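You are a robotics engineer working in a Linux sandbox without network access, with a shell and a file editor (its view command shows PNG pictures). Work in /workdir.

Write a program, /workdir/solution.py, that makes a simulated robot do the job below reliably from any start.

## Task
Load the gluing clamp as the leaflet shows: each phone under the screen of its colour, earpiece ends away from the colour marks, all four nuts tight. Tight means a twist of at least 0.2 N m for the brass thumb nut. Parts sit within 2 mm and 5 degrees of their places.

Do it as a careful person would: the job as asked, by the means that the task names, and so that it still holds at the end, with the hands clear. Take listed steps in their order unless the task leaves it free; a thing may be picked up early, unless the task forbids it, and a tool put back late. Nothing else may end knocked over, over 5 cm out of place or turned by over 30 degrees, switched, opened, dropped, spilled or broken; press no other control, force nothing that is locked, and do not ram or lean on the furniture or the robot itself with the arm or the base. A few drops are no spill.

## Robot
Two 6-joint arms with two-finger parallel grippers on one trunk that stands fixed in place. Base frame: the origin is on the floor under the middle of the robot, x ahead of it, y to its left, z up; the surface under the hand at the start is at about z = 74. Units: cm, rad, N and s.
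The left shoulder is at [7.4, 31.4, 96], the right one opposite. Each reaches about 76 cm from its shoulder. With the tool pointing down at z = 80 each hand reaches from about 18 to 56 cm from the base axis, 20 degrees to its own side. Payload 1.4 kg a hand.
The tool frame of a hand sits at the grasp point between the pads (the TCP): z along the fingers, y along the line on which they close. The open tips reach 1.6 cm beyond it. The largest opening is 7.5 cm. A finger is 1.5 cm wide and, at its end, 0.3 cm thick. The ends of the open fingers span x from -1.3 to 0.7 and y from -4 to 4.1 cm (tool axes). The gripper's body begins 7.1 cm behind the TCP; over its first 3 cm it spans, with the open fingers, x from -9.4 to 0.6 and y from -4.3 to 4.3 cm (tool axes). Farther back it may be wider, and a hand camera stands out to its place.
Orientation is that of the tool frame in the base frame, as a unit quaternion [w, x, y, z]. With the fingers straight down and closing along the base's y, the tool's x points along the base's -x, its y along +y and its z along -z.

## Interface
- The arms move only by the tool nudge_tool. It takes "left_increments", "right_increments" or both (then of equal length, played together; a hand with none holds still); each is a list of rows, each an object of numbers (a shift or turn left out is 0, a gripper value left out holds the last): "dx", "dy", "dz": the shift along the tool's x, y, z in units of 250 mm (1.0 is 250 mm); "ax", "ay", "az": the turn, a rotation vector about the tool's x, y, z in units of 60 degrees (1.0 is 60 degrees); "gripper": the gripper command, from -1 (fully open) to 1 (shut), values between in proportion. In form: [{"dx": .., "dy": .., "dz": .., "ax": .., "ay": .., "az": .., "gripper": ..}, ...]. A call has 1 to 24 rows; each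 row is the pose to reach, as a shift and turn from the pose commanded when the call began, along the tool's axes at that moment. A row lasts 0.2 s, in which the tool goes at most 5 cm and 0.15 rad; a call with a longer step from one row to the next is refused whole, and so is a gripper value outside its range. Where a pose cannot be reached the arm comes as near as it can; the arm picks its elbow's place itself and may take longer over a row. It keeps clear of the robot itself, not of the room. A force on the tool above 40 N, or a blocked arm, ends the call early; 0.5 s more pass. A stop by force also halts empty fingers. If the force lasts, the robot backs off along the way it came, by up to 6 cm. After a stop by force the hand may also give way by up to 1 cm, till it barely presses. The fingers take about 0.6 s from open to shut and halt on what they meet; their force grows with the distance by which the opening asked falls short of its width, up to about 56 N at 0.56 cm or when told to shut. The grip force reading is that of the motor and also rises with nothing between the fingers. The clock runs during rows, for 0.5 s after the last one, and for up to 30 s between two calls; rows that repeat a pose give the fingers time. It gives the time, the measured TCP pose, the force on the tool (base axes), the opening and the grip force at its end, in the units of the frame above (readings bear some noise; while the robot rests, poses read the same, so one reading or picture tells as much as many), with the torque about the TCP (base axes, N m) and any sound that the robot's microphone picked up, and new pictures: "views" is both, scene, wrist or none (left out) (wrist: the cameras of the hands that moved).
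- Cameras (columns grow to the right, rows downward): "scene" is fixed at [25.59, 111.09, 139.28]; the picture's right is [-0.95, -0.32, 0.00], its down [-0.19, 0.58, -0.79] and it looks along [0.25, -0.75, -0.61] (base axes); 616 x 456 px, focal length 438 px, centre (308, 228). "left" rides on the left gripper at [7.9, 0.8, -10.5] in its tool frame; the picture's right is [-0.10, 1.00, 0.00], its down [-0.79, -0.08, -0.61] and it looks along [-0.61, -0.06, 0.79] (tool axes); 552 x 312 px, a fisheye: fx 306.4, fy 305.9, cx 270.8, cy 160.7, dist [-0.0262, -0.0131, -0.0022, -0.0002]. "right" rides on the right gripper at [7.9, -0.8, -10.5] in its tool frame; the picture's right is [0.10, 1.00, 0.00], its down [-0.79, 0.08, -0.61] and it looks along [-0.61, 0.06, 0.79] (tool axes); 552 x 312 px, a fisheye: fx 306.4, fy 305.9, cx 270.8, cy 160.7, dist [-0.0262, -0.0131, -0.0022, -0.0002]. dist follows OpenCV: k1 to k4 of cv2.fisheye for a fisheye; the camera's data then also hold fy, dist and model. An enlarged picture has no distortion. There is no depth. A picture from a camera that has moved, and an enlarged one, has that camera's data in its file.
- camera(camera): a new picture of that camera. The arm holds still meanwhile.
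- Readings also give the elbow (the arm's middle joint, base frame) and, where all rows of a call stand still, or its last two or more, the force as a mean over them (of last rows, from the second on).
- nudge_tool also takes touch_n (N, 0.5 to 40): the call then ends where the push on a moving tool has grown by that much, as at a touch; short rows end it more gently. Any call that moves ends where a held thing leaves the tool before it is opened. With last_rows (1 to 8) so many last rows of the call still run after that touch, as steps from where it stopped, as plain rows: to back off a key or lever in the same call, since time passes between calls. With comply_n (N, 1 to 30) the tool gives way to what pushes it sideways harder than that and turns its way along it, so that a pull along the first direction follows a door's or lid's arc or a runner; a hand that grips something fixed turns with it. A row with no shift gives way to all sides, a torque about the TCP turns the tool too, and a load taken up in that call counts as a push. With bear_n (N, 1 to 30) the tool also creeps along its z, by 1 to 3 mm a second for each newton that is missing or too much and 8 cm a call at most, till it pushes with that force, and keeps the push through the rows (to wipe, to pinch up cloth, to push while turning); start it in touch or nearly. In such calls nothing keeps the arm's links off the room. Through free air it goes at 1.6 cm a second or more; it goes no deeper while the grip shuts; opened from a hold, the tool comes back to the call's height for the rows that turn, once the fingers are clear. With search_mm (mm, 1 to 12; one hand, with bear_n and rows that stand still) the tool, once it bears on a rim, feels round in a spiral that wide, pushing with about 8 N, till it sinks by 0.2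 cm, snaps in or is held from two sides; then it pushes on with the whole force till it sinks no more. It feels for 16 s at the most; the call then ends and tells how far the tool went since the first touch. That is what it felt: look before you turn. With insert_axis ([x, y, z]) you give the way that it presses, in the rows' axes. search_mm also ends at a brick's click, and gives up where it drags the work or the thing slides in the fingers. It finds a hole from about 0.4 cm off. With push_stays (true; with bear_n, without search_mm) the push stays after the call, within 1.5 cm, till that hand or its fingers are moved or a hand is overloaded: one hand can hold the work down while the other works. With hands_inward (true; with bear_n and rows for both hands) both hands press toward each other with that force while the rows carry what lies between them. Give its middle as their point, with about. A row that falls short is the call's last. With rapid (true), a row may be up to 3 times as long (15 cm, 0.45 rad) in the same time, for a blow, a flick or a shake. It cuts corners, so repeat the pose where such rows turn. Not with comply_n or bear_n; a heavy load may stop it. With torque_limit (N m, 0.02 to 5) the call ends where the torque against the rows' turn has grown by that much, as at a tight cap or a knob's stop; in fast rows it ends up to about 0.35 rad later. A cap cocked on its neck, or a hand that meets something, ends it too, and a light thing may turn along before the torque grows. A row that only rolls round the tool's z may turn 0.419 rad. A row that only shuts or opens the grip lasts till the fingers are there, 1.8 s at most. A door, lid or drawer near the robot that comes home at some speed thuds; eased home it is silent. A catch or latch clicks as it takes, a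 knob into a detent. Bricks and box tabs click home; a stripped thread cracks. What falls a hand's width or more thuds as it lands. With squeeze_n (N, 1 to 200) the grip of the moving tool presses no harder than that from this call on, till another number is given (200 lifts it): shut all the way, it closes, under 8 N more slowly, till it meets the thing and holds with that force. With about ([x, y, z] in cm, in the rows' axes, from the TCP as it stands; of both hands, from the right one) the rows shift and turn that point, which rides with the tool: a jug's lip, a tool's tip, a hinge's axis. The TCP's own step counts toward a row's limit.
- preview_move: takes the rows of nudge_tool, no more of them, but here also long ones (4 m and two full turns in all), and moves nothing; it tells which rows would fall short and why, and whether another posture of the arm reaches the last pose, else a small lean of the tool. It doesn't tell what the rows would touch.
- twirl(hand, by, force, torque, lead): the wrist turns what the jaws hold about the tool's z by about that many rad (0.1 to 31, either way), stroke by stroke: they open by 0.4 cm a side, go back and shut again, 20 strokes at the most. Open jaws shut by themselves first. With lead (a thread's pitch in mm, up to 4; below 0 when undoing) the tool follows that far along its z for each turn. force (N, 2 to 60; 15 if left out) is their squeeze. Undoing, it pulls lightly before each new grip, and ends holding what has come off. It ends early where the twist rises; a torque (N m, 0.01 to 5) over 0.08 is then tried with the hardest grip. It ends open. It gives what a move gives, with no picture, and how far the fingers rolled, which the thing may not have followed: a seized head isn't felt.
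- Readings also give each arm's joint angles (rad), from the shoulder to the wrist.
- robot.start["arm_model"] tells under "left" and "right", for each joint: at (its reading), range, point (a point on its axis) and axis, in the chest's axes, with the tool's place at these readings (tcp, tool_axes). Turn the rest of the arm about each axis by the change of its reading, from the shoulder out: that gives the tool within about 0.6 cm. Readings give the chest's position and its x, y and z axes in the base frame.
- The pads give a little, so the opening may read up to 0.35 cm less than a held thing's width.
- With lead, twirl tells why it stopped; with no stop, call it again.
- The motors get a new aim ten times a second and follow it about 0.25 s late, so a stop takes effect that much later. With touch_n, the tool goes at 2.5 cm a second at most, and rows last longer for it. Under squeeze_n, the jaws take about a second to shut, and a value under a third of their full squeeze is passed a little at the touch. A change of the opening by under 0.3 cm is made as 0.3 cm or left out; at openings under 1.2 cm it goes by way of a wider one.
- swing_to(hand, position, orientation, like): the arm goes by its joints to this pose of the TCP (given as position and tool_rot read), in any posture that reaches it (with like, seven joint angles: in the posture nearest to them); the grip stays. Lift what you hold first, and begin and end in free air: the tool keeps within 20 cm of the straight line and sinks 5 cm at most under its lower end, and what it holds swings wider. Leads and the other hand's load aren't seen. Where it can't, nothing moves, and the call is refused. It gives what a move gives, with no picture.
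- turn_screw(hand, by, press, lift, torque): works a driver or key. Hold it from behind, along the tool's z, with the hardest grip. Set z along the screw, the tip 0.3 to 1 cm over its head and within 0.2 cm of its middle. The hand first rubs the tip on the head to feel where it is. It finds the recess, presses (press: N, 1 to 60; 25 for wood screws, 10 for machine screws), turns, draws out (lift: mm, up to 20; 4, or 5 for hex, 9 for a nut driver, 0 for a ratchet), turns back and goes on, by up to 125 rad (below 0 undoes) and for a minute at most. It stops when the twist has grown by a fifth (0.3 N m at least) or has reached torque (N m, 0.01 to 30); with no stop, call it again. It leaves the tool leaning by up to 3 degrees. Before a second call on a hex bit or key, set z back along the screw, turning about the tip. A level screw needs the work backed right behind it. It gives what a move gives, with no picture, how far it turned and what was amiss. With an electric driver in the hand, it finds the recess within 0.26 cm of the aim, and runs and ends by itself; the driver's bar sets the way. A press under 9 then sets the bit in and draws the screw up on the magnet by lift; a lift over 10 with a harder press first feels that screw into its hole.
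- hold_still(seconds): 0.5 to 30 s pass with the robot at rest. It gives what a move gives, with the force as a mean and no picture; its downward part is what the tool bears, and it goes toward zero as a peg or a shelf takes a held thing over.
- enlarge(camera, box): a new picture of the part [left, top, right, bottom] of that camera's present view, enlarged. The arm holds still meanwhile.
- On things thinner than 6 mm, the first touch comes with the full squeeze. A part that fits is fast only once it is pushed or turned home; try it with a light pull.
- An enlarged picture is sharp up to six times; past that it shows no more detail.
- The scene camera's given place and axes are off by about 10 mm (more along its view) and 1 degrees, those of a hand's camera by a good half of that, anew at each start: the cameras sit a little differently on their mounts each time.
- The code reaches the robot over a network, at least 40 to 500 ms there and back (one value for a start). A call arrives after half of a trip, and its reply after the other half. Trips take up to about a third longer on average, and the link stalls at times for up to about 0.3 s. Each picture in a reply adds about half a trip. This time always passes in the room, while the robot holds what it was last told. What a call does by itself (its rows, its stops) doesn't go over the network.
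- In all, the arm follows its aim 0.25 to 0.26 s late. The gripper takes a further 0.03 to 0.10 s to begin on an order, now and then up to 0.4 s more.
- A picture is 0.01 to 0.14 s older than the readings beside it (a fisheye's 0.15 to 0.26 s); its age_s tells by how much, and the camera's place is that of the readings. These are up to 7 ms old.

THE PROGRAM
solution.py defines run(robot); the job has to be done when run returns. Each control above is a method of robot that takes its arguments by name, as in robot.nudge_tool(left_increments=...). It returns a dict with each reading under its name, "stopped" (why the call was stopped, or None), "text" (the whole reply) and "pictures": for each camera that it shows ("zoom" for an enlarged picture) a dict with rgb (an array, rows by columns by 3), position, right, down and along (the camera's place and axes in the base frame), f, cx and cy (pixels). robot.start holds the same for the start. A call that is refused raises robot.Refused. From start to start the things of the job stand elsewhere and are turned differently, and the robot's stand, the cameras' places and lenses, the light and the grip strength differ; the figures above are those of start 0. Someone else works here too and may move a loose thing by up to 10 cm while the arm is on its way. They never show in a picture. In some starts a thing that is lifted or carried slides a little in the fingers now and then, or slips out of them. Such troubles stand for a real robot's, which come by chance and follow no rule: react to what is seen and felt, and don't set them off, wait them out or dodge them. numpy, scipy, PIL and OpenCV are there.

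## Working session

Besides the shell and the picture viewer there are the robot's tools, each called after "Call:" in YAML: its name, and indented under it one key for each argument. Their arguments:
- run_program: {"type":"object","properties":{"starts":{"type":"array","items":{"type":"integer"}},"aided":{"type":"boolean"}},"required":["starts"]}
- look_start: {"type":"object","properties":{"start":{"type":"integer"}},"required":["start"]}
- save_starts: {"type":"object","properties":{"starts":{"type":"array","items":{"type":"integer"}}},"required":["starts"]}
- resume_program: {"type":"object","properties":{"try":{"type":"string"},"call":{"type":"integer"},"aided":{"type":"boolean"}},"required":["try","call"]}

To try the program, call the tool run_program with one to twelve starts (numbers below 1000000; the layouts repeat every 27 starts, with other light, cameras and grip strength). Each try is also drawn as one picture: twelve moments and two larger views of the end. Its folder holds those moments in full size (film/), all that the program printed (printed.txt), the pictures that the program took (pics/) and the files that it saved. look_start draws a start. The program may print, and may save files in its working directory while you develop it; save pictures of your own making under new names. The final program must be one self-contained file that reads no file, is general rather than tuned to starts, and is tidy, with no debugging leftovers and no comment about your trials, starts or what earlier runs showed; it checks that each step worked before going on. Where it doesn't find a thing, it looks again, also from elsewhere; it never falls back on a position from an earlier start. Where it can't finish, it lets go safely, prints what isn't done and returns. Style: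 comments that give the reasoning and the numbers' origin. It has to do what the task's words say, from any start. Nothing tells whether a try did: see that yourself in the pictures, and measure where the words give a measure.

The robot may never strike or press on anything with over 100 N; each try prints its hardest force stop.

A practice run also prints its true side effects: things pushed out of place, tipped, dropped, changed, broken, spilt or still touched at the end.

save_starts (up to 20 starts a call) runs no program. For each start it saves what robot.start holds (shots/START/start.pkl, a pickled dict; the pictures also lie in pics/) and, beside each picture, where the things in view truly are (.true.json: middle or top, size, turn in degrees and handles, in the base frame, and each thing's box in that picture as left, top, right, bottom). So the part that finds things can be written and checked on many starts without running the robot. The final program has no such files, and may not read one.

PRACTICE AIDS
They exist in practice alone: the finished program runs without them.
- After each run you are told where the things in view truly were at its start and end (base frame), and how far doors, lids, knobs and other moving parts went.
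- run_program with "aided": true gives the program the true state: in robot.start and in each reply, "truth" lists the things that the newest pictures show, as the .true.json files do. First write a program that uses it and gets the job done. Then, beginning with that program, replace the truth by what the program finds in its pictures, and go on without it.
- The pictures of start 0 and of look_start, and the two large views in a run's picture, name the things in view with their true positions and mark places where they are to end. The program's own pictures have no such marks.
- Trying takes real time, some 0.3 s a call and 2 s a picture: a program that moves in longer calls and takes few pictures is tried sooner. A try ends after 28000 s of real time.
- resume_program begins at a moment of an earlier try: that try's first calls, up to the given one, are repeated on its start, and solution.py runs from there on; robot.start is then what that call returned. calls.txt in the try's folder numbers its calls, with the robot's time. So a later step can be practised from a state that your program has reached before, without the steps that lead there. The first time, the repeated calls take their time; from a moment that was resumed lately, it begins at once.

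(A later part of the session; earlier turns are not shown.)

```bash
cd /workdir; grep -v 'spot?' runs/013*/notes.txt | sed -n '/fingers left/,$p' | cut -c1-210 | grep -v '\] go ' | head -150
```

```text
[37 83] fingers left 0.93 [-0.04  0.31  0.23 -0.01 -0.00  0.01]
[45 111] calibrated 73.85 
 [ 0.51 -1.25  0.80  2.01  1.82 -4.00  0.80  0.04 -0.04  0.02 -0.03  0.13] [ 0.38  0.10 -0.05] 
 [-1.65 -0.91  1.29 -0.12 -1.29 -0.05  0.44  0.27  0.29 -0.10 -0.35  0.01] [ 0.21 -0.03 -0.16] 
 [0.80 1.74 8.01 1.21 1.42 1.41 1.43 8.58 0.82 9.23 1.33 1.41 1.95 1.02 0.90 1.45 2.55 2.43 1.04 1.21 2.15 1.16 7.81 1.02 1.43 1.30 1.70 6.80 2.66]
[45 111] stock 
  blue screen [35.84  0.49 75.49] 1 t1 v1.43 
  white screen [35.79  9.61 75.32] 1 t1 v1.76 
  gold screen [36.09 -8.65 75.25] 1 t1 v0.30 - 
  gold phone [35.65 51.79 74.89] 1 t0 v0.73 
  white phone [33.61 61.61 74.93] -176 t1 v0.29 
  platen [52.14  9.69 74.90] 1 t0 v1.23 
  bar [33.55 30.60 75.37] 90 t0 v1.13 
  bar [38.06 30.58 75.19] 90 t0 v1.30 
  platen [ 53.33 -17.76  74.78] 70 t2 v0.52 
  pad [47.79 60.23 75.26] 169 t1 v0.44 
  gold screen [36.26 -8.58 75.47] -179 t0 v0.69 
  nut [25.51  9.54 75.44] -0 t1 v1.01 
  nut [28.84 34.08 75.75] -1 t0 v0.80 
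  platen [59.01 -3.86 74.71] 174 t1 v1.01 
  nut [26.78 40.52 75.26] 3 t20 v0.92 
  nut [28.83 20.00 75.75] 0 t0 v1.74 
  pad [51.88 51.99 75.07] 1 t1 v0.82 
  blue phone [34.05 73.96 75.20] -20 t0 v0.07 
  bar [25.83 25.61 75.69] 91 t2 v0.04 -
[45 111] PLAN gold phone 0.00 [-1.15  0.00  0.80] 180.00
[50 150] pulse [ 0.00  0.00  0.00 -1.23 -0.57 -0.00] [-0.14 -0.12 -0.08 -0.64 -0.25 -0.02]
[51 152] pulse [ 0.00  0.00  0.00 -0.48 -0.63 -0.00] [-0.07  0.03 -0.02 -0.20 -0.42  0.00]
[52 153] pulse [ 0.00  0.00  0.00 -0.25 -0.38 -0.00] [-0.04  0.00 -0.01 -0.59 -0.27 -0.01]
[53 154] pulse [ 0.00  0.00  0.00  0.37 -0.00 -0.00] [ 0.02 -0.00 -0.01  0.17 -0.01  0.00]
[54 156] lower 1.35 3.83 [-0.44 -0.27 -0.97 -0.01  0.02 -0.00] [-0.6, -0.5, 4.8]
[55 156] before grip [ 0.32  0.04  0.35 -0.02 -0.01  0.01]
[56 157] gripped 5.89 13.90 [ 0.37  0.11  0.45 -0.01 -0.01  0.01]
[58 159]   held 0.90 1.00 696 [ 0.04  0.01  0.12  0.00 -0.00  0.00] [0.01 0.00 0.01]
[60 165]   held 0.88 0.99 679 [ 0.00 -0.00 -0.00  0.00 -0.00 -0.00] [0.01 0.00 0.01]
[60 165]   bed 0.98 245 [-0.07 -0.19  0.09  0.00  0.00 -0.01] [0.00 0.01 0.01]
[60 165] miss [ 0.06  0.06  2.32 -0.05 -0.04  0.36]
[62 167]   held 0.90 0.99 695 [ 0.00  0.00  0.00 -0.00  0.00  0.00] [0.01 0.00 0.01]
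[62 167]   bed 0.87 222 [ 0.09 -0.05 -0.03 -0.00 -0.00 -0.00] [0.00 0.00 0.01]
[62 167] miss [-0.06  0.01  0.68 -0.07  0.19  0.19]
[63 168] pulse [ 0.00  0.00  0.00 -0.79 -0.00 -0.00] [-0.06 -0.13  0.16 -1.11  0.07  0.06]
[64 170] pulse [ 0.00  0.00  0.00  0.19 -0.31 -0.30] [-0.08 -0.01 -0.01  0.17 -0.36 -0.28]
[65 171] pulse [ 0.00  0.00  0.00  0.00 -0.18 -0.00] [-0.08  0.00  0.01  0.01 -0.18  0.00]
[66 172] pulse [ 0.00  0.00  0.00  0.00 -0.22 -0.00] [ 0.06  0.03 -0.01 -0.02 -0.26 -0.01]
[67 173] pulse [ 0.00  0.00  0.00  0.00  0.20 -0.00] [0.06 0.00 0.01 0.00 0.15 0.01]
[68 175] pulse [ 0.00  0.00  0.00  0.00  0.22 -0.00] [ 0.06 -0.00 -0.01 -0.01  0.13 -0.00]
[69 176] pulse [ 0.00  0.00  0.00  0.00  0.25 -0.00] [-0.08 -0.01  0.03  0.04  0.27  0.00]
[70 177] pulse [ 0.00  0.00  0.00 -0.00 -0.24 -0.00] [-0.06  0.00 -0.00 -0.01 -0.27 -0.01]
[71 178] pulse [ 0.00  0.00  0.00 -0.00 -0.13 -0.00] [-0.09  0.00  0.00 -0.00 -0.13  0.00]
[72 180] pulse [ 0.00  0.00  0.00 -0.00 -0.24 -0.00] [-0.01 -0.00 -0.00  0.00 -0.17 -0.00]
[73 180]   held 0.90 0.99 694 [-0.01 -0.00  0.00  0.00 -0.00  0.00] [0.01 0.00 0.01]
[73 180]   bed 1.00 203 [ 0.01  0.24  0.11 -0.00 -0.00  0.01] [0.00 0.01 0.01]
[73 180] miss [ 0.26 -0.23  0.55 -0.86 -0.66 -0.12]
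[74 181] pulse [0.00 0.00 0.00 0.00 0.80 0.00] [ 0.04 -0.04  0.07 -0.07  0.71  0.03]
[75 183] pulse [0.00 0.00 0.00 0.00 0.20 0.00] [-0.01  0.03  0.01 -0.01  0.23 -0.00]
[76 183]   held 0.91 0.99 703 [-0.00  0.00  0.00  0.00  0.00  0.00] [0.01 0.00 0.01]
[76 183]   bed 1.00 210 [ 0.00 -0.01 -0.03 -0.00  0.00  0.00] [0.00 0.00 0.01]
[76 183] miss [ 0.25  0.04  0.54  0.03 -0.63 -0.10]
[77 184] pulse [ 0.00  0.00  0.00  0.00 -0.10  0.00] [ 0.07 -0.05  0.08 -0.06 -0.17  0.01]
[78 186] pulse [0.00 0.00 0.00 0.00 0.26 0.00] [ 0.11  0.00  0.01  0.00  0.29 -0.00]
[79 187] pulse [ 0.00  0.00  0.00 -0.00  0.27  0.26] [ 0.04  0.01  0.00 -0.00  0.22  0.23]
[80 188] pulse [ 0.00  0.00  0.00 -0.00  0.15  0.00] [-0.05 -0.04  0.09 -0.01  0.13 -0.00]
[81 189] pulse [ 0.00  0.00  0.00 -0.08 -0.12  0.00] [-0.08  0.06 -0.11 -0.20 -0.12  0.00]
[82 191] pulse [ 0.00  0.00  0.00  0.22 -0.22 -0.00] [ 0.08 -0.03  0.11  0.06 -0.22 -0.00]
[83 192] pulse [0.00 0.00 0.00 0.00 0.20 0.00] [ 0.04 -0.00 -0.00  0.00  0.22  0.00]
[84 192]   held 0.90 0.99 701 [-0.00  0.00 -0.00 -0.00 -0.00  0.00] [0.01 0.00 0.01]
[84 192]   bed 1.00 215 [ 0.03 -0.13 -0.00  0.00 -0.00 -0.00] [0.00 0.00 0.01]
[84 192] miss [ 0.25  0.10  0.49  0.25 -0.64  0.09]
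[85 194] pulse [ 0.00  0.00  0.00  0.00 -0.34 -0.00] [-0.03 -0.09  0.17 -0.07 -0.32  0.05]
[86 195] pulse [ 0.00  0.00  0.00 -0.00 -0.10 -0.00] [-0.01 -0.02  0.01  0.02 -0.23 -0.00]
[87 196] pulse [ 0.00  0.00  0.00 -0.00  0.11 -0.00] [ 0.10 -0.01 -0.00  0.00  0.23 -0.00]
[88 197] pulse [ 0.00  0.00  0.00 -0.00  0.16 -0.00] [-0.01  0.01  0.00 -0.01  0.12 -0.00]
[89 199] lower 0.49 2.20 [-0.26  0.04 -0.59 -0.00  0.01  0.00] [0.2, -0.3, 1.0]
[90 199]   held 0.92 0.98 715 [ 0.00 -0.00 -0.00 -0.00 -0.00  0.00] [0.01 0.00 0.01]
[90 199]   bed 0.94 242 [-0.05  0.00 -0.06 -0.00  0.00  0.00] [0.00 0.00 0.01]
[90 199] miss [ 0.00 -0.00 -0.04 -0.09  0.05  0.08]
[93 201]   bed 0.95 259 [ 0.03  0.00  0.07 -0.00 -0.00 -0.00] [0.00 0.00 0.01]
[93 201] released [ 0.02 -0.00 -0.19 -0.01 -0.15  0.04]
[94 204] PLAN blue phone 0.54 [-1.10  0.00  0.83] 164.00
[100 215] pulse [ 0.00  0.00  0.00 -1.69 -0.35 -0.00] [-0.09 -0.04 -0.05 -0.57 -0.19 -0.08]
[101 216] pulse [ 0.00  0.00  0.00 -1.06 -0.42 -0.00] [-0.02 -0.00 -0.03 -0.33 -0.28 -0.01]
[102 217] pulse [ 0.00  0.00  0.00 -0.70 -0.00 -0.00] [-0.00  0.02  0.20 -0.55  0.00  0.00]
[103 218] pulse [ 0.00  0.00  0.00 -0.31 -0.00 -0.00] [-0.00 -0.01  0.51 -0.74  0.00  0.00]
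[104 220] lower 1.08 2.88 [-0.38 -0.37 -0.82 -0.02  0.01  0.00] [0.4, 0.1, 4.1]
[105 220] before grip [-0.09 -0.12  0.25 -0.01 -0.01  0.00]
[106 222] gripped 6.16 14.30 [-0.12 -0.18  0.32 -0.01 -0.01  0.00]
[108 224]   held 0.78 0.99 638 [ 0.02  0.01  0.09  0.00 -0.00  0.01] [0.01 0.00 0.01]
[111 232]   held 0.80 0.98 660 [ 0.00 -0.00 -0.00  0.00 -0.00  0.00] [0.01 0.00 0.01]
[111 232]   bed 0.90 192 [ 0.00 -0.16  0.01 -0.00 -0.00 -0.00] [0.01 0.01 0.01]
[111 232] miss [-0.31  0.19  2.23  0.20  0.58  0.22]
[113 234]   held 0.81 0.97 667 [-0.00  0.00  0.00 -0.00  0.00  0.00] [0.01 0.00 0.01]
[113 234]   bed 0.91 226 [ 0.02 -0.08 -0.05 -0.00 -0.00 -0.00] [0.01 0.01 0.02]
[113 234] miss [-0.41  0.03  0.31  0.17  0.70 -0.01]
[114 236] pulse [ 0.00  0.00  0.00 -1.30  0.14 -0.00] [-0.03 -0.06  0.05 -0.23  0.20  0.09]
[115 237] pulse [ 0.00  0.00  0.00 -1.13 -0.14 -0.00] [-0.01  0.02 -0.00 -0.81 -0.22 -0.00]
[116 238] pulse [ 0.00  0.00  0.00 -0.32  0.00 -0.00] [ 0.01 -0.01 -0.01 -0.00 -0.00  0.00]
[117 240] pulse [ 0.00  0.00  0.00 -0.31  0.00 -0.00] [-0.00  0.00  0.03 -0.38 -0.00 -0.00]
[118 240]   held 0.83 0.97 680 [ 0.00  0.00 -0.00  0.00 -0.00  0.00] [0.01 0.00 0.01]
[118 240]   bed 0.93 199 [0.01 0.13 0.06 0.00 0.00 0.00] [0.01 0.01 0.01]
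[118 240] miss [ 0.18 -0.19  0.37 -0.32 -0.65 -0.08]
[119 241] pulse [ 0.00  0.00  0.00  0.11  0.49 -0.00] [0.02 0.04 0.05 0.42 0.44 0.11]
[120 243] pulse [ 0.00  0.00  0.00 -0.37  0.10 -0.00] [ 0.01 -0.09  0.10 -0.43  0.11  0.00]
[121 243]   held 0.84 0.96 692 [-0.00 -0.00  0.00 -0.00  0.00 -0.00] [0.01 0.00 0.01]
[121 243]   bed 0.90 210 [-0.02 -0.02  0.01 -0.00 -0.00  0.00] [0.01 0.00 0.01]
[121 243] miss [ 0.16 -0.05  0.35  0.09 -0.62  0.03]
[122 245] lower 0.35 2.17 [-0.19  0.04 -0.59  0.00  0.01  0.00] [-2.2, 1.8, 1.4]
[123 245]   held 0.82 0.97 670 [ 0.00  0.00 -0.00 -0.00  0.00  0.00] [0.01 0.00 0.01]
[123 245]   bed 0.84 242 [-0.04  0.00 -0.09  0.00  0.00 -0.00] [0.01 0.00 0.01]
[123 245] miss [ 0.02 -0.03 -0.12  0.18  0.02  0.03]
[126 246]   bed 0.82 238 [ 0.03  0.02  0.08 -0.00 -0.00  0.00] [0.01 0.00 0.01]
[126 246] released [ 0.02 -0.03 -0.16  0.08 -0.16  0.06]
[127 249] PLAN blue screen 0.08 [-1.38  0.00  1.33] 172.00
[132 258] pulse [ 0.00  0.00  0.00 -0.60  0.66 -0.00] [ 0.01 -0.09 -0.02 -1.01  0.33  0.07]
[133 259] pulse [ 0.00  0.00  0.00  0.44  0.35 -0.00] [ 0.07 -0.01 -0.03  0.49  0.30 -0.00]
[134 261] lower 0.85 2.85 [-0.35  0.28 -0.99  0.02  0.02 -0.00] [-2.1, 0.1, 0.0]
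[135 261] before grip [-0.03 -0.09 -0.04  0.01 -0.00 -0.00]
[136 263] gripped 5.77 13.90 [-0.08 -0.12  0.02  0.01 -0.00 -0.00]
[138 265]   held 0.91 0.99 289 [-0.03  0.02  0.07 -0.00 -0.00  0.00] [0.01 0.00 0.01]
[140 270]   held 0.92 0.98 290 [-0.02  0.00  0.01 -0.00 -0.00 -0.00] [0.01 0.00 0.01]
[140 270]   bed 0.92 187 [-0.02 -0.04 -0.09  0.00  0.00 -0.00] [0.01 0.01 0.02]
[140 270] miss [ 0.04 -0.07  2.69 -0.27 -0.29  0.06]
[142 272]   held 0.95 0.98 299 [ 0.01 -0.00  0.00  0.00 -0.00  0.00] [0.01 0.00 0.01]
[142 272]   bed 0.83 207 [-0.00  0.06  0.00  0.00 -0.00  0.00] [0.01 0.00 0.02]
[142 272] miss [-0.07 -0.04  0.67 -0.13  0.10  0.06]
[143 274] pulse [ 0.00  0.00  0.00 -0.79  0.15 -0.00] [-0.03 -0.06 -0.06 -1.00  0.26 -0.01]
[144 275] pulse [ 0.00  0.00  0.00  0.28 -0.19 -0.00] [-0.04 -0.03  0.01  0.40 -0.27 -0.00]
[145 277] pulse [ 0.00  0.00  0.00 -0.13 -0.00 -0.00] [-0.00  0.03 -0.01 -0.00 -0.00  0.00]
[146 278] pulse [ 0.00  0.00  0.00 -0.12 -0.00 -0.00] [ 0.05 -0.01 -0.01 -0.12 -0.02  0.01]
[147 279] pulse [ 0.00  0.00  0.00  0.00  0.13 -0.00] [ 0.06 -0.02  0.08 -0.02  0.14 -0.00]
[148 280] pulse [ 0.00  0.00  0.00 -0.00  0.14 -0.00] [-0.06  0.01  0.02  0.02  0.15  0.00]
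[149 282] pulse [ 0.00  0.00  0.00 -0.09 -0.18 -0.00] [-0.04 -0.00 -0.01 -0.30 -0.27 -0.00]
[150 283] pulse [ 0.00  0.00  0.00  0.21  0.00 -0.00] [ 0.04 -0.02  0.05  0.09 -0.01  0.00]
[151 284] pulse [ 0.00  0.00  0.00  0.00  0.11 -0.00] [-0.01  0.02 -0.02  0.00  0.12 -0.00]
[152 286] pulse [ 0.00  0.00  0.00  0.09 -0.00 -0.00] [-0.01  0.00 -0.02  0.10  0.00  0.00]
[153 286]   held 0.93 0.96 294 [ 0.01 -0.00 -0.00 -0.00  0.00  0.00] [0.01 0.00 0.01]
[153 286]   bed 0.85 188 [ 0.04  0.03  0.07 -0.00 -0.00  0.00] [0.01 0.01 0.02]
[153 286] miss [ 0.27 -0.08  0.62 -0.21 -0.69  0.06]
[154 288] lower 0.62 2.50 [-0.25  0.03 -0.60  0.00  0.01 -0.00] [-0.8, 0.0, 2.8]
[155 288]   held 0.86 0.97 272 [-0.01 -0.00  0.00  0.00 -0.00 -0.00] [0.01 0.01 0.01]
[155 288]   bed 0.83 204 [-0.06 -0.04 -0.09  0.00  0.00 -0.00] [0.01 0.01 0.02]
[155 288] miss [ 0.05 -0.05  0.10 -0.06 -0.07  0.05]
[158 289]   bed 0.85 236 [ 0.05  0.01  0.08 -0.00 -0.00 -0.00] [0.01 0.00 0.02]
[158 289] released [ 0.01 -0.05 -0.18 -0.13 -0.06 -0.01]
[159 292] PLAN pad 0.09 [-1.38  0.00  0.83] 172.00
[164 301] pulse [ 0.00  0.00  0.00 -1.43 -1.05 -0.00] [-0.04  0.02  0.45 -0.96 -0.58 -0.06]
[165 302] pulse [ 0.00  0.00  0.00 -0.85 -0.57 -0.00] [ 0.00  0.05 -0.10 -0.43 -0.46  0.00]
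[166 304] pulse [ 0.00  0.00  0.00 -0.34 -0.00 -0.00] [-0.02 -0.02  0.56 -0.63 -0.01  0.00]
[167 305] lower 1.10 3.10 [-0.44 -0.07 -0.94 -0.01  0.02  0.00] [-4.1, -2.9, 2.7]
[168 305] before grip [-0.00 -0.09  0.19 -0.02 -0.01  0.00]
[169 307] gripped 4.99 6.50 [ 0.02  0.05  0.31 -0.02 -0.01  0.00]
```

```bash
cd /workdir; sed -n '/PLAN pad/,$p' runs/013*/notes.txt | grep -v 'pulse' | cut -c1-200; sed -n '/PLAN gold phone/,/gripped/p' runs/013*/notes.txt | grep -v pulse | cut -c1-220; python3 tools/ov.py 013 4 .85 47 49 55 58 62 90 91 93 131 135 138 155 158 168 171
```

```text
[159 292] PLAN pad 0.09 [-1.38  0.00  0.83] 172.00
[160 297] go left [-0.45  1.06  0.90  1.01  1.49 -0.36] by [  0.00   1.52   8.68 -10.20   0.00   0.00] miss [-0.08 -0.64  0.85 -0.43  0.26  0.10] [-0.13  0.09  0.16]
[161 297]   spot? pad 0.98 1.00 1.00 116 [ 0.06 -0.12 -0.10 -0.00 -0.00 -0.01]
[161 297]   spot? pad 0.57 0.69 1.00 67 [ 1.45 -0.11 -0.11 -0.00 -0.00 -0.01]
[161 297]   spot? pad 0.98 1.00 1.00 116 [ 0.05 -0.12 -0.10  0.00 -0.00 -0.01]
[162 299] go left [-0.44  1.16  0.84  0.97  1.49 -0.35] by [ 0.75  6.17 -4.42 -1.80 -0.19  0.16] miss [-0.03 -0.79  1.03 -0.51  0.21  0.26] [-0.09  0.03  0.23]
[163 299]   spot? pad 1.00 1.00 0.95 152 [ 0.08 -0.27 -0.02  0.00 -0.00 -0.00]
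[163 299]   spot? pad 1.00 1.00 0.95 152 [ 0.08 -0.27 -0.02  0.00 -0.00 -0.00]
[167 305] lower 1.10 3.10 [-0.44 -0.07 -0.94 -0.01  0.02  0.00] [-4.1, -2.9, 2.7]
[168 305]   spot? pad 1.00 0.97 0.92 160 [-0.13  0.21 -0.04  0.00  0.00  0.00]
[168 305]   spot? pad 1.00 0.97 0.92 160 [-0.13  0.21 -0.04  0.00  0.00  0.00]
[168 305] before grip [-0.00 -0.09  0.19 -0.02 -0.01  0.00]
[169 307] gripped 4.99 6.50 [ 0.02  0.05  0.31 -0.02 -0.01  0.00]
[170 309] go left [-0.45  1.13  0.83  1.00  1.47 -0.35] by [ 0.00 -1.87 -2.11  3.98  0.00  0.00] miss [ 0.11 -0.07  0.43 -0.87  0.12  0.11] [ 0.19  0.01 -0.13]
[171 309]   held 0.86 1.00 108 [ 0.20  0.01 -0.11  0.01 -0.03  0.01] [0.01 0.01 0.02]
[173 317] go left [0.15 0.83 1.30 0.84 1.53 0.24] by [  2.31  11.07 -19.73   8.50   0.28   2.29] miss [ 0.16  0.18 -0.26  0.05  0.04  0.04] [ 0.06 -0.13 -0.03]
[174 317]   held 0.84 1.00 104 [-0.01  0.01 -0.00  0.00 -0.00  0.00] [0.01 0.01 0.02]
[174 317]   bed 0.90 186 [-0.05 -0.07 -0.07  0.00  0.00 -0.00] [0.01 0.01 0.02]
[174 317] miss [ 0.10 -0.07  2.56  0.06 -0.12  0.06]
[175 319] go left [0.16 0.86 1.32 0.79 1.53 0.23] by [-0.10  1.45  1.85 -3.19 -0.10 -0.15] miss [ 0.00 -0.20  0.10  0.06  0.07 -0.04] [-0.02  0.03  0.11]
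[176 319]   held 0.85 0.99 106 [-0.01  0.00  0.02 -0.00 -0.00 -0.00] [0.01 0.01 0.02]
[176 319]   bed 0.85 205 [ 0.04  0.04 -0.05 -0.00 -0.00 -0.00] [0.01 0.01 0.02]
[176 319] miss [-0.06 -0.05  0.86  0.05 -0.08 -0.06]
[182 325]   held 0.86 1.00 107 [ 0.00 -0.00 -0.01 -0.00 -0.00 -0.00] [0.01 0.01 0.02]
[182 325]   bed 0.88 183 [ 0.03  0.03  0.10 -0.00 -0.00  0.00] [0.01 0.01 0.02]
[182 325] miss [ 0.33 -0.15  0.83 -0.42 -0.99 -0.11]
[185 328]   held 0.89 1.00 110 [-0.01  0.00  0.01 -0.00  0.00 -0.00] [0.01 0.01 0.02]
[185 328]   bed 0.86 188 [-0.00 -0.04  0.02  0.00  0.00 -0.00] [0.01 0.01 0.02]
[185 328] miss [ 0.33 -0.05  0.82 -0.12 -0.97 -0.09]
[186 330] lower 0.82 2.86 [-0.33  0.11 -0.89  0.00  0.02  0.00] [-1.5, 0.6, 1.0]
[187 330]   held 0.88 1.00 110 [ 0.01 -0.01 -0.02 -0.00 -0.00 -0.00] [0.01 0.01 0.02]
[187 330]   bed 0.85 201 [-0.04  0.07 -0.11  0.00  0.00  0.00] [0.01 0.01 0.02]
[187 330] miss [ 0.03 -0.02  0.02 -0.10 -0.05 -0.23]
[190 332]   spot? pad 0.99 1.00 0.93 159 [-0.17 -0.03 -0.11 -0.00 -0.00 -0.00]
[190 332]   spot? pad 0.99 1.00 0.93 159 [-0.17 -0.03 -0.11 -0.00 -0.00 -0.00]
[190 332]   bed 0.84 244 [ 0.01 -0.03  0.10  0.00 -0.00  0.00] [0.01 0.00 0.02]
[190 332] released [-0.15 -0.01 -0.19 -0.13 -0.01 -0.50]
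[191 335] go left [0.16 0.81 1.27 0.89 1.53 0.23] by [-0.00 -3.31 -3.59  6.90  0.00 -0.00] miss [-0.03  0.30 -0.18  0.09  0.07 -0.03] [-0.00  0.05 -0.15]
[191 335] PLAN platen 0.08 [-1.38  0.00  0.83] 172.00
[192 338] go left [0.41 1.04 0.95 0.98 1.59 0.50] by [  0.00   1.93   8.34 -10.28   0.00   0.00] miss [ 0.39 -0.20  0.31 -0.18  0.01  0.32] [-0.16 -0.31  0.03]
[193 338]   spot? platen 1.00 1.00 1.00 124 [-0.03 -0.34 -0.11 -0.00 -0.01 -0.01]
[193 338]   spot? platen 0.53 0.67 1.00 66 [ 1.62 -0.33 -0.10  0.00 -0.01 -0.01]
[193 338]   spot? platen 0.60 0.61 0.94 60 [-2.41 -0.35 -0.09  0.00 -0.01 -0.01]
[193 338]   spot? platen 1.00 1.00 1.00 124 [-0.03 -0.34 -0.11 -0.00 -0.01 -0.01]
[194 341] go left [0.40 1.14 0.88 0.94 1.59 0.49] by [-0.57  5.73 -3.86 -2.25 -0.06 -0.82] miss [-0.00  0.01 -0.60  0.57  0.03  0.18] [ 0.07 -0.04  0.25]
[195 341]   spot? platen 1.00 1.00 0.95 162 [ 0.06  0.23  0.04 -0.00 -0.00  0.00]
[195 341]   spot? platen 1.00 1.00 0.95 162 [ 0.06  0.23  0.04 -0.00 -0.00  0.00]
[199 347] lower 1.63 3.69 [-0.50  0.20 -1.43  0.01  0.03 -0.00] [-3.4, 2.3, 4.2]
[200 347]   spot? platen 0.98 0.98 0.93 169 [-0.11 -0.18 -0.05  0.00  0.00 -0.00]
[200 347]   spot? platen 0.98 0.98 0.93 169 [-0.11 -0.18 -0.05  0.00  0.00 -0.00]
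[200 347] before grip [ 0.22  0.02  0.22  0.02 -0.00  0.00]
[201 348] gripped 5.50 15.00 [ 0.26 -0.10  0.34  0.02 -0.00  0.00]
[202 350] go left [0.41 1.13 0.83 1.00 1.61 0.49] by [-0.00 -1.89 -2.07  3.96  0.00 -0.00] miss [-0.07  1.16  0.16 -0.06  0.00 -0.00] [-0.36  0.23 -1.02]
[203 350]   held 0.92 0.95 132 [ 0.05  0.01  0.14  0.00 -0.00 -0.00] [0.01 0.01 0.01]
[205 358] go left [0.17 0.82 1.29 0.84 1.58 0.25] by [  2.18  11.26 -19.91   8.58   0.30   2.16] miss [ 0.07  0.24  0.17  0.09 -0.10  0.16] [-0.21 -0.06 -0.24]
[206 358]   held 0.92 0.91 133 [-0.00 -0.00  0.00  0.00  0.00 -0.00] [0.01 0.01 0.01]
[206 358]   bed 0.92 184 [-0.01 -0.06 -0.03  0.00  0.00 -0.00] [0.01 0.01 0.02]
[206 358] miss [-0.20 -0.02  2.30 -0.19  0.53  0.10]
[207 360] go left [0.17 0.85 1.32 0.79 1.58 0.26] by [ 0.05  1.25  1.56 -3.31  0.27 -0.09] miss [-0.07  0.58 -0.36  0.26 -0.04 -0.00] [-0.06  0.05 -0.28]
[208 360]   held 0.74 0.85 104 [ 0.43 -0.01 -0.00  0.02  0.00 -0.00] [0.02 0.01 0.02]
[208 360]   bed 0.89 199 [ 0.02  0.07 -0.03  0.00 -0.00 -0.00] [0.01 0.00 0.01]
[208 360] miss [ 0.36 -0.04  0.44  1.08  0.53  0.08]
[210 362]   held 0.67 0.84 96 [-0.01 -0.02  0.08 -0.00 -0.02 -0.01] [0.02 0.01 0.02]
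[210 362]   bed 0.85 190 [-0.01 -0.01  0.08 -0.00 -0.00  0.00] [0.01 0.00 0.02]
[210 362] miss [ 0.16 -0.05  0.49  0.97 -0.13 -0.22]
[217 371]   held 0.70 0.84 101 [-0.42  0.03 -0.08 -0.02  0.02  0.01] [0.01 0.01 0.02]
[217 371]   bed 0.85 188 [-0.01  0.07 -0.02  0.00  0.00  0.00] [0.01 0.00 0.02]
[217 371] miss [-0.27 -0.10  0.31 -0.28  0.99  0.34]
[226 382]   held 0.73 0.85 103 [ 0.42 -0.01 -0.01  0.01  0.00  0.00] [0.02 0.01 0.02]
[226 382]   bed 0.88 202 [ 0.04 -0.09 -0.00 -0.00 -0.00 -0.00] [0.01 0.00 0.01]
[226 382] miss [0.53 0.06 0.24 1.12 0.31 0.12]
[229 387] lower 0.24 2.27 [-0.17 -0.02 -0.44  0.00  0.01 -0.00] [-2.9, 0.2, 1.1]
[230 387]   held 0.72 0.98 104 [-0.70  0.03  0.10 -0.01 -0.03  0.01] [0.01 0.01 0.02]
[230 387]   bed 0.84 207 [-0.05  0.02 -0.09  0.00  0.00  0.00] [0.01 0.00 0.02]
[230 387] miss [-0.73 -0.04 -0.02  0.07 -0.13  0.36]
[233 390]   spot? platen 0.79 0.97 0.93 137 [ 0.07 -0.04 -0.05 -0.00 -0.02 -0.01]
[233 390]   spot? platen 0.66 0.94 0.92 118 [-0.23 -0.07  0.05 -0.01 -0.04 -0.02]
[233 390]   bed 0.83 217 [ 0.02 -0.01  0.09 -0.00 -0.00  0.00] [0.01 0.00 0.02]
[233 390] released [-0.68 -0.08 -0.17 -0.11 -1.00 -0.20]
[234 392] go left [0.17 0.81 1.25 0.92 1.57 0.25] by [-0.00 -3.19 -3.79  6.97  0.00  0.00] miss [ 0.03  0.33 -0.16  0.01  0.09  0.00] [ 0.01  0.00 -0.18]
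[234 392] END real 402 cpu 83
[45 111] PLAN gold phone 0.00 [-1.15  0.00  0.80] 180.00
[46 146] go left [-0.60  0.63  1.72  0.74  1.55 -0.51] by [ 0.00  5.07  4.78 -9.85  0.00  0.00] miss [-0.20  0.44  0.06  0.01 -0.07 -0.26] [-0.20  0.01 -0.27]
[47 146]   spot? gold phone 0.97 0.99 1.00 510 [ 0.03  0.07  0.19  0.00 -0.01 -0.01]
[47 146]   spot? gold phone 0.48 0.62 1.00 150 [ 2.05  0.09  0.22  0.00 -0.01 -0.00]
[47 146]   spot? gold phone 0.97 0.99 1.00 510 [ 0.03  0.07  0.19  0.00 -0.01 -0.01]
[48 149] go left [-0.59  0.72  1.71  0.66  1.54 -0.50] by [ 0.87  4.47 -0.65 -4.74  0.07  0.57] miss [-0.00  0.01 -0.33  0.11  0.02  0.17] [0.14 0.08 0.09]
[49 149]   spot? gold phone 0.92 0.99 0.99 696 [ 0.08 -0.16  0.01  0.00  0.00 -0.00]
[49 149]   spot? gold phone 0.93 0.99 0.99 698 [ 0.08 -0.16  0.01  0.00  0.00 -0.00]
[54 156] lower 1.35 3.83 [-0.44 -0.27 -0.97 -0.01  0.02 -0.00] [-0.6, -0.5, 4.8]
[55 156]   spot? gold phone 0.89 1.00 0.98 719 [-0.11  0.13 -0.02  0.00  0.00  0.00]
[55 156]   spot? gold phone 0.89 1.00 0.98 720 [-0.11  0.13 -0.02  0.00  0.00  0.00]
[55 156] before grip [ 0.32  0.04  0.35 -0.02 -0.01  0.01]
[56 157] gripped 5.89 13.90 [ 0.37  0.11  0.45 -0.01 -0.01  0.01]
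```

View /workdir/tmp/a.png

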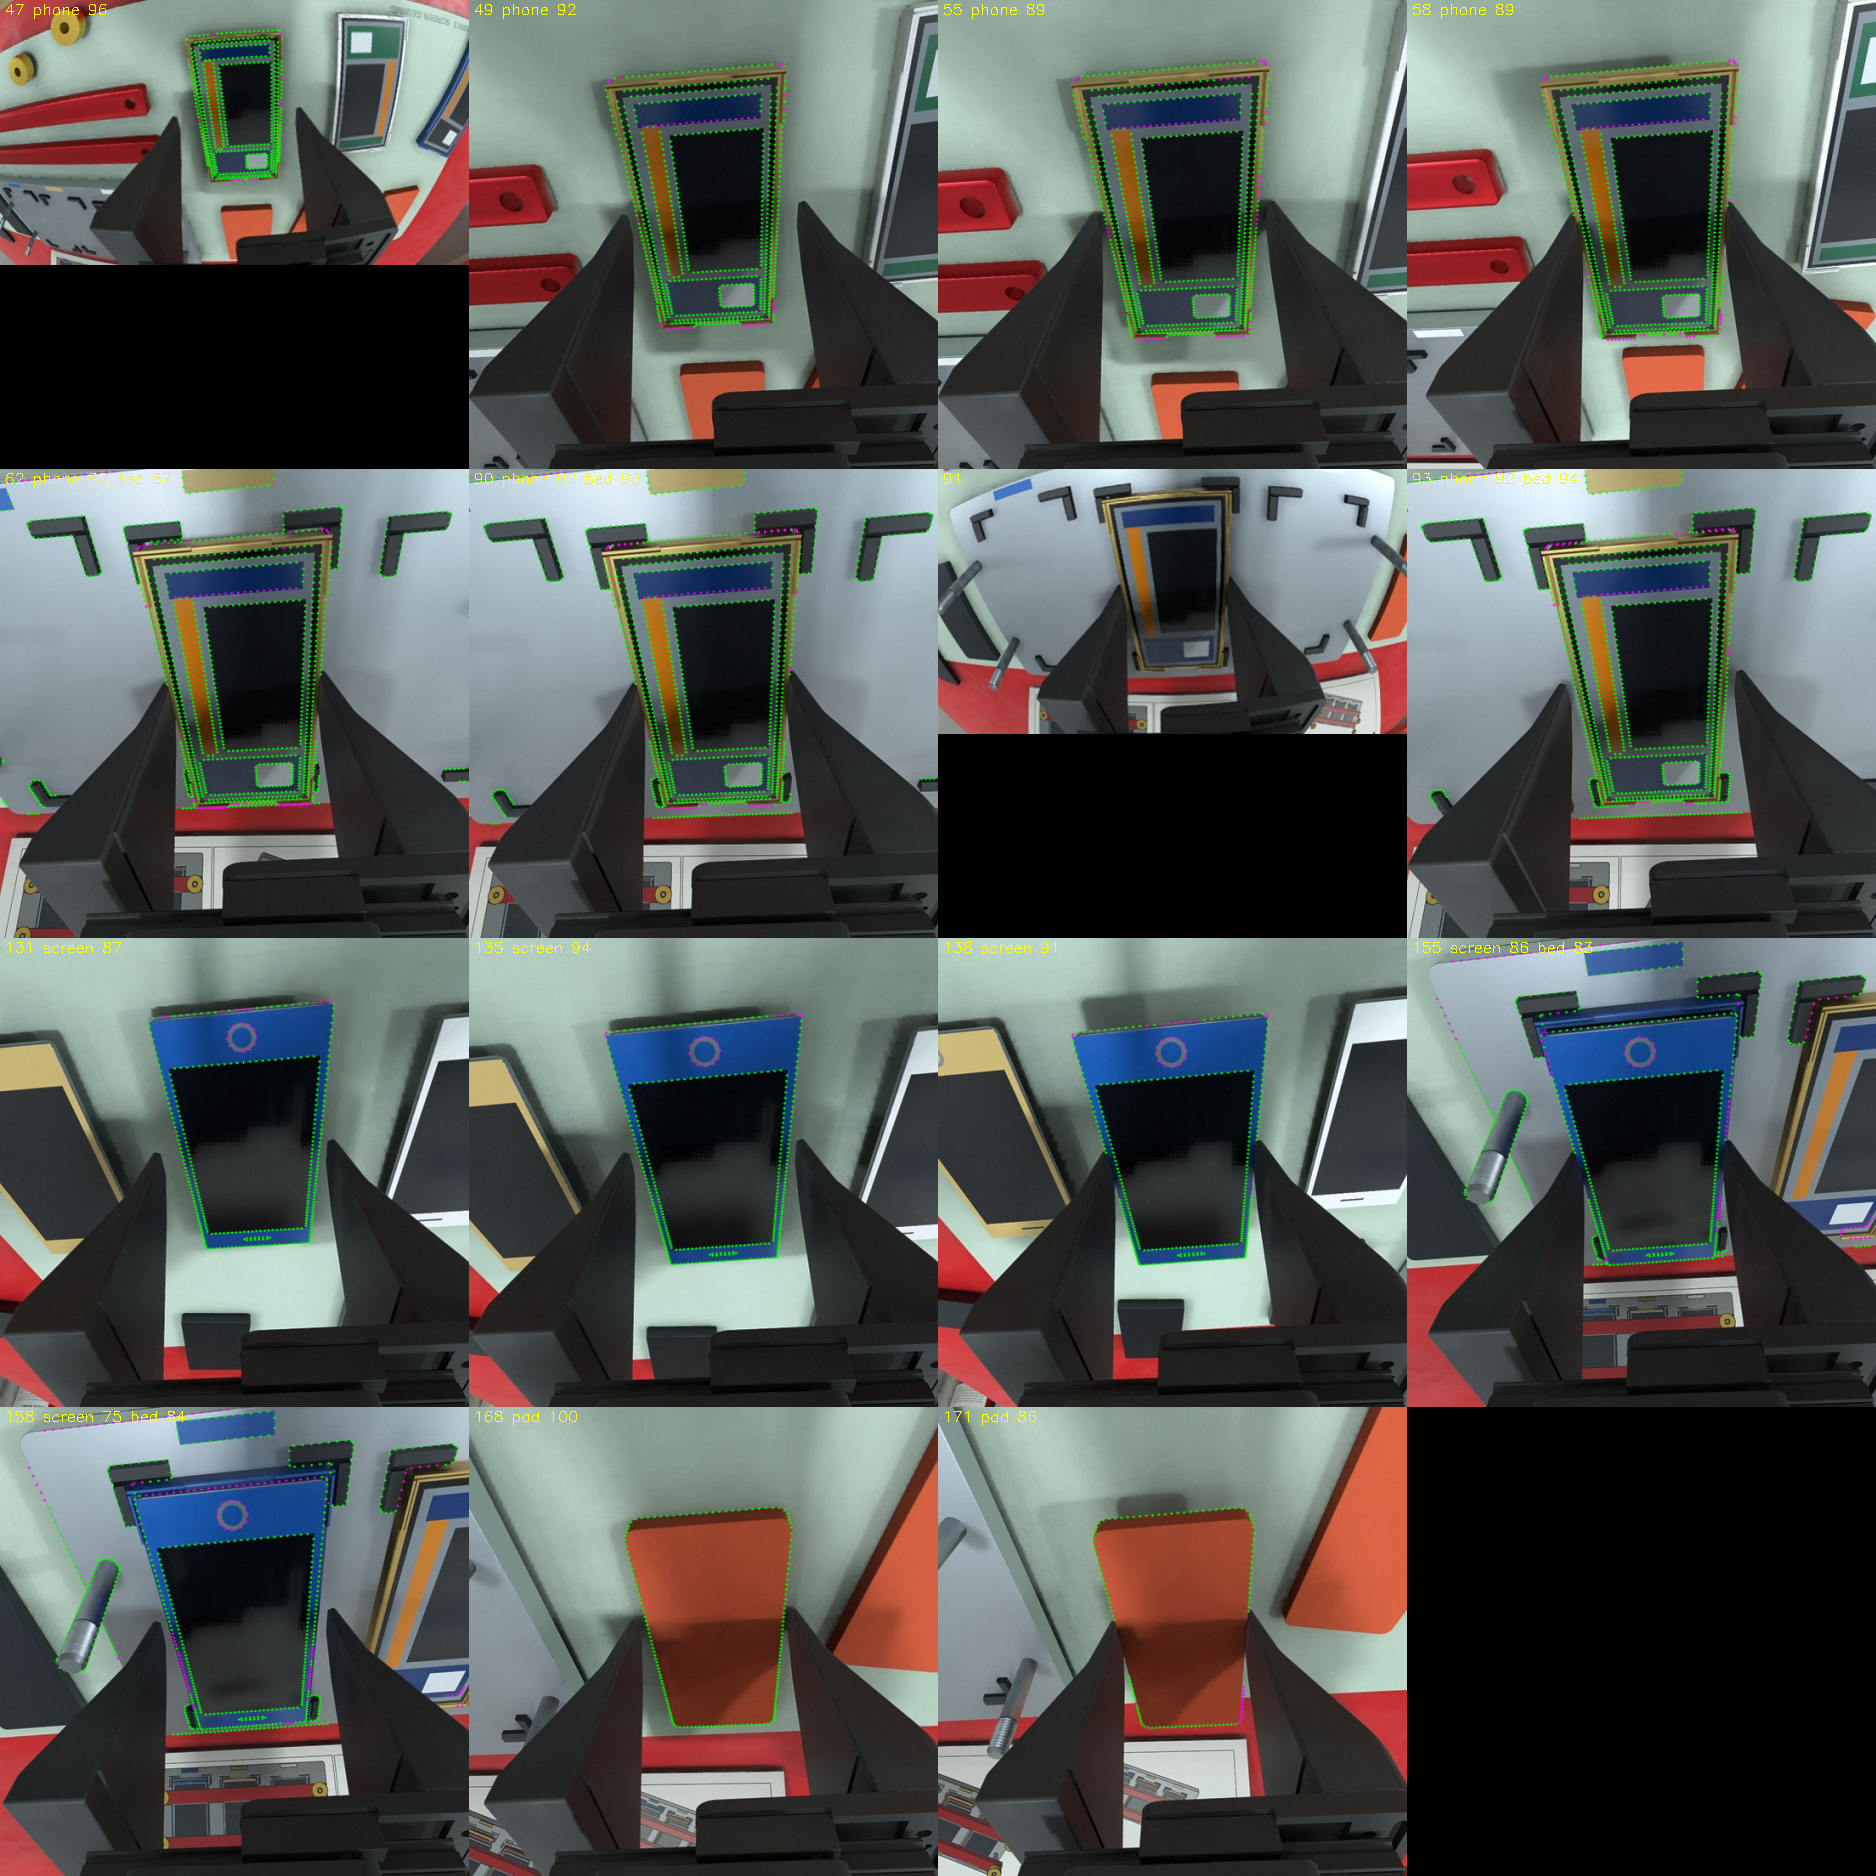

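```bash
cd /workdir; ls; wc -l src/* dev/*
```

```text
__pycache__
dev
pics
runs
shots
solution.py
src
start0
tmp
tools
  139 src/10_geom.py
  207 src/20_shapes.py
  221 src/30_vision.py
   60 src/40_kin.py
  226 src/50_arm.py
  213 src/60_bench.py
  151 src/70_hands.py
   30 dev/arm2.py
   39 dev/arm3.py
   59 dev/base.py
   20 dev/cam.py
   20 dev/common.py
   14 dev/e1.py
   35 dev/e2.py
   28 dev/e3.py
   18 dev/e4.py
   40 dev/e5.py
   12 dev/e6.py
   15 dev/e7.py
  102 dev/fit.py
   48 dev/geo.py
   72 dev/geo_bed.py
   33 dev/kin.py
   39 dev/wrap.py
   21 dev/x1.py
   12 dev/x2.py
   11 dev/x3.py
 1885 total
```

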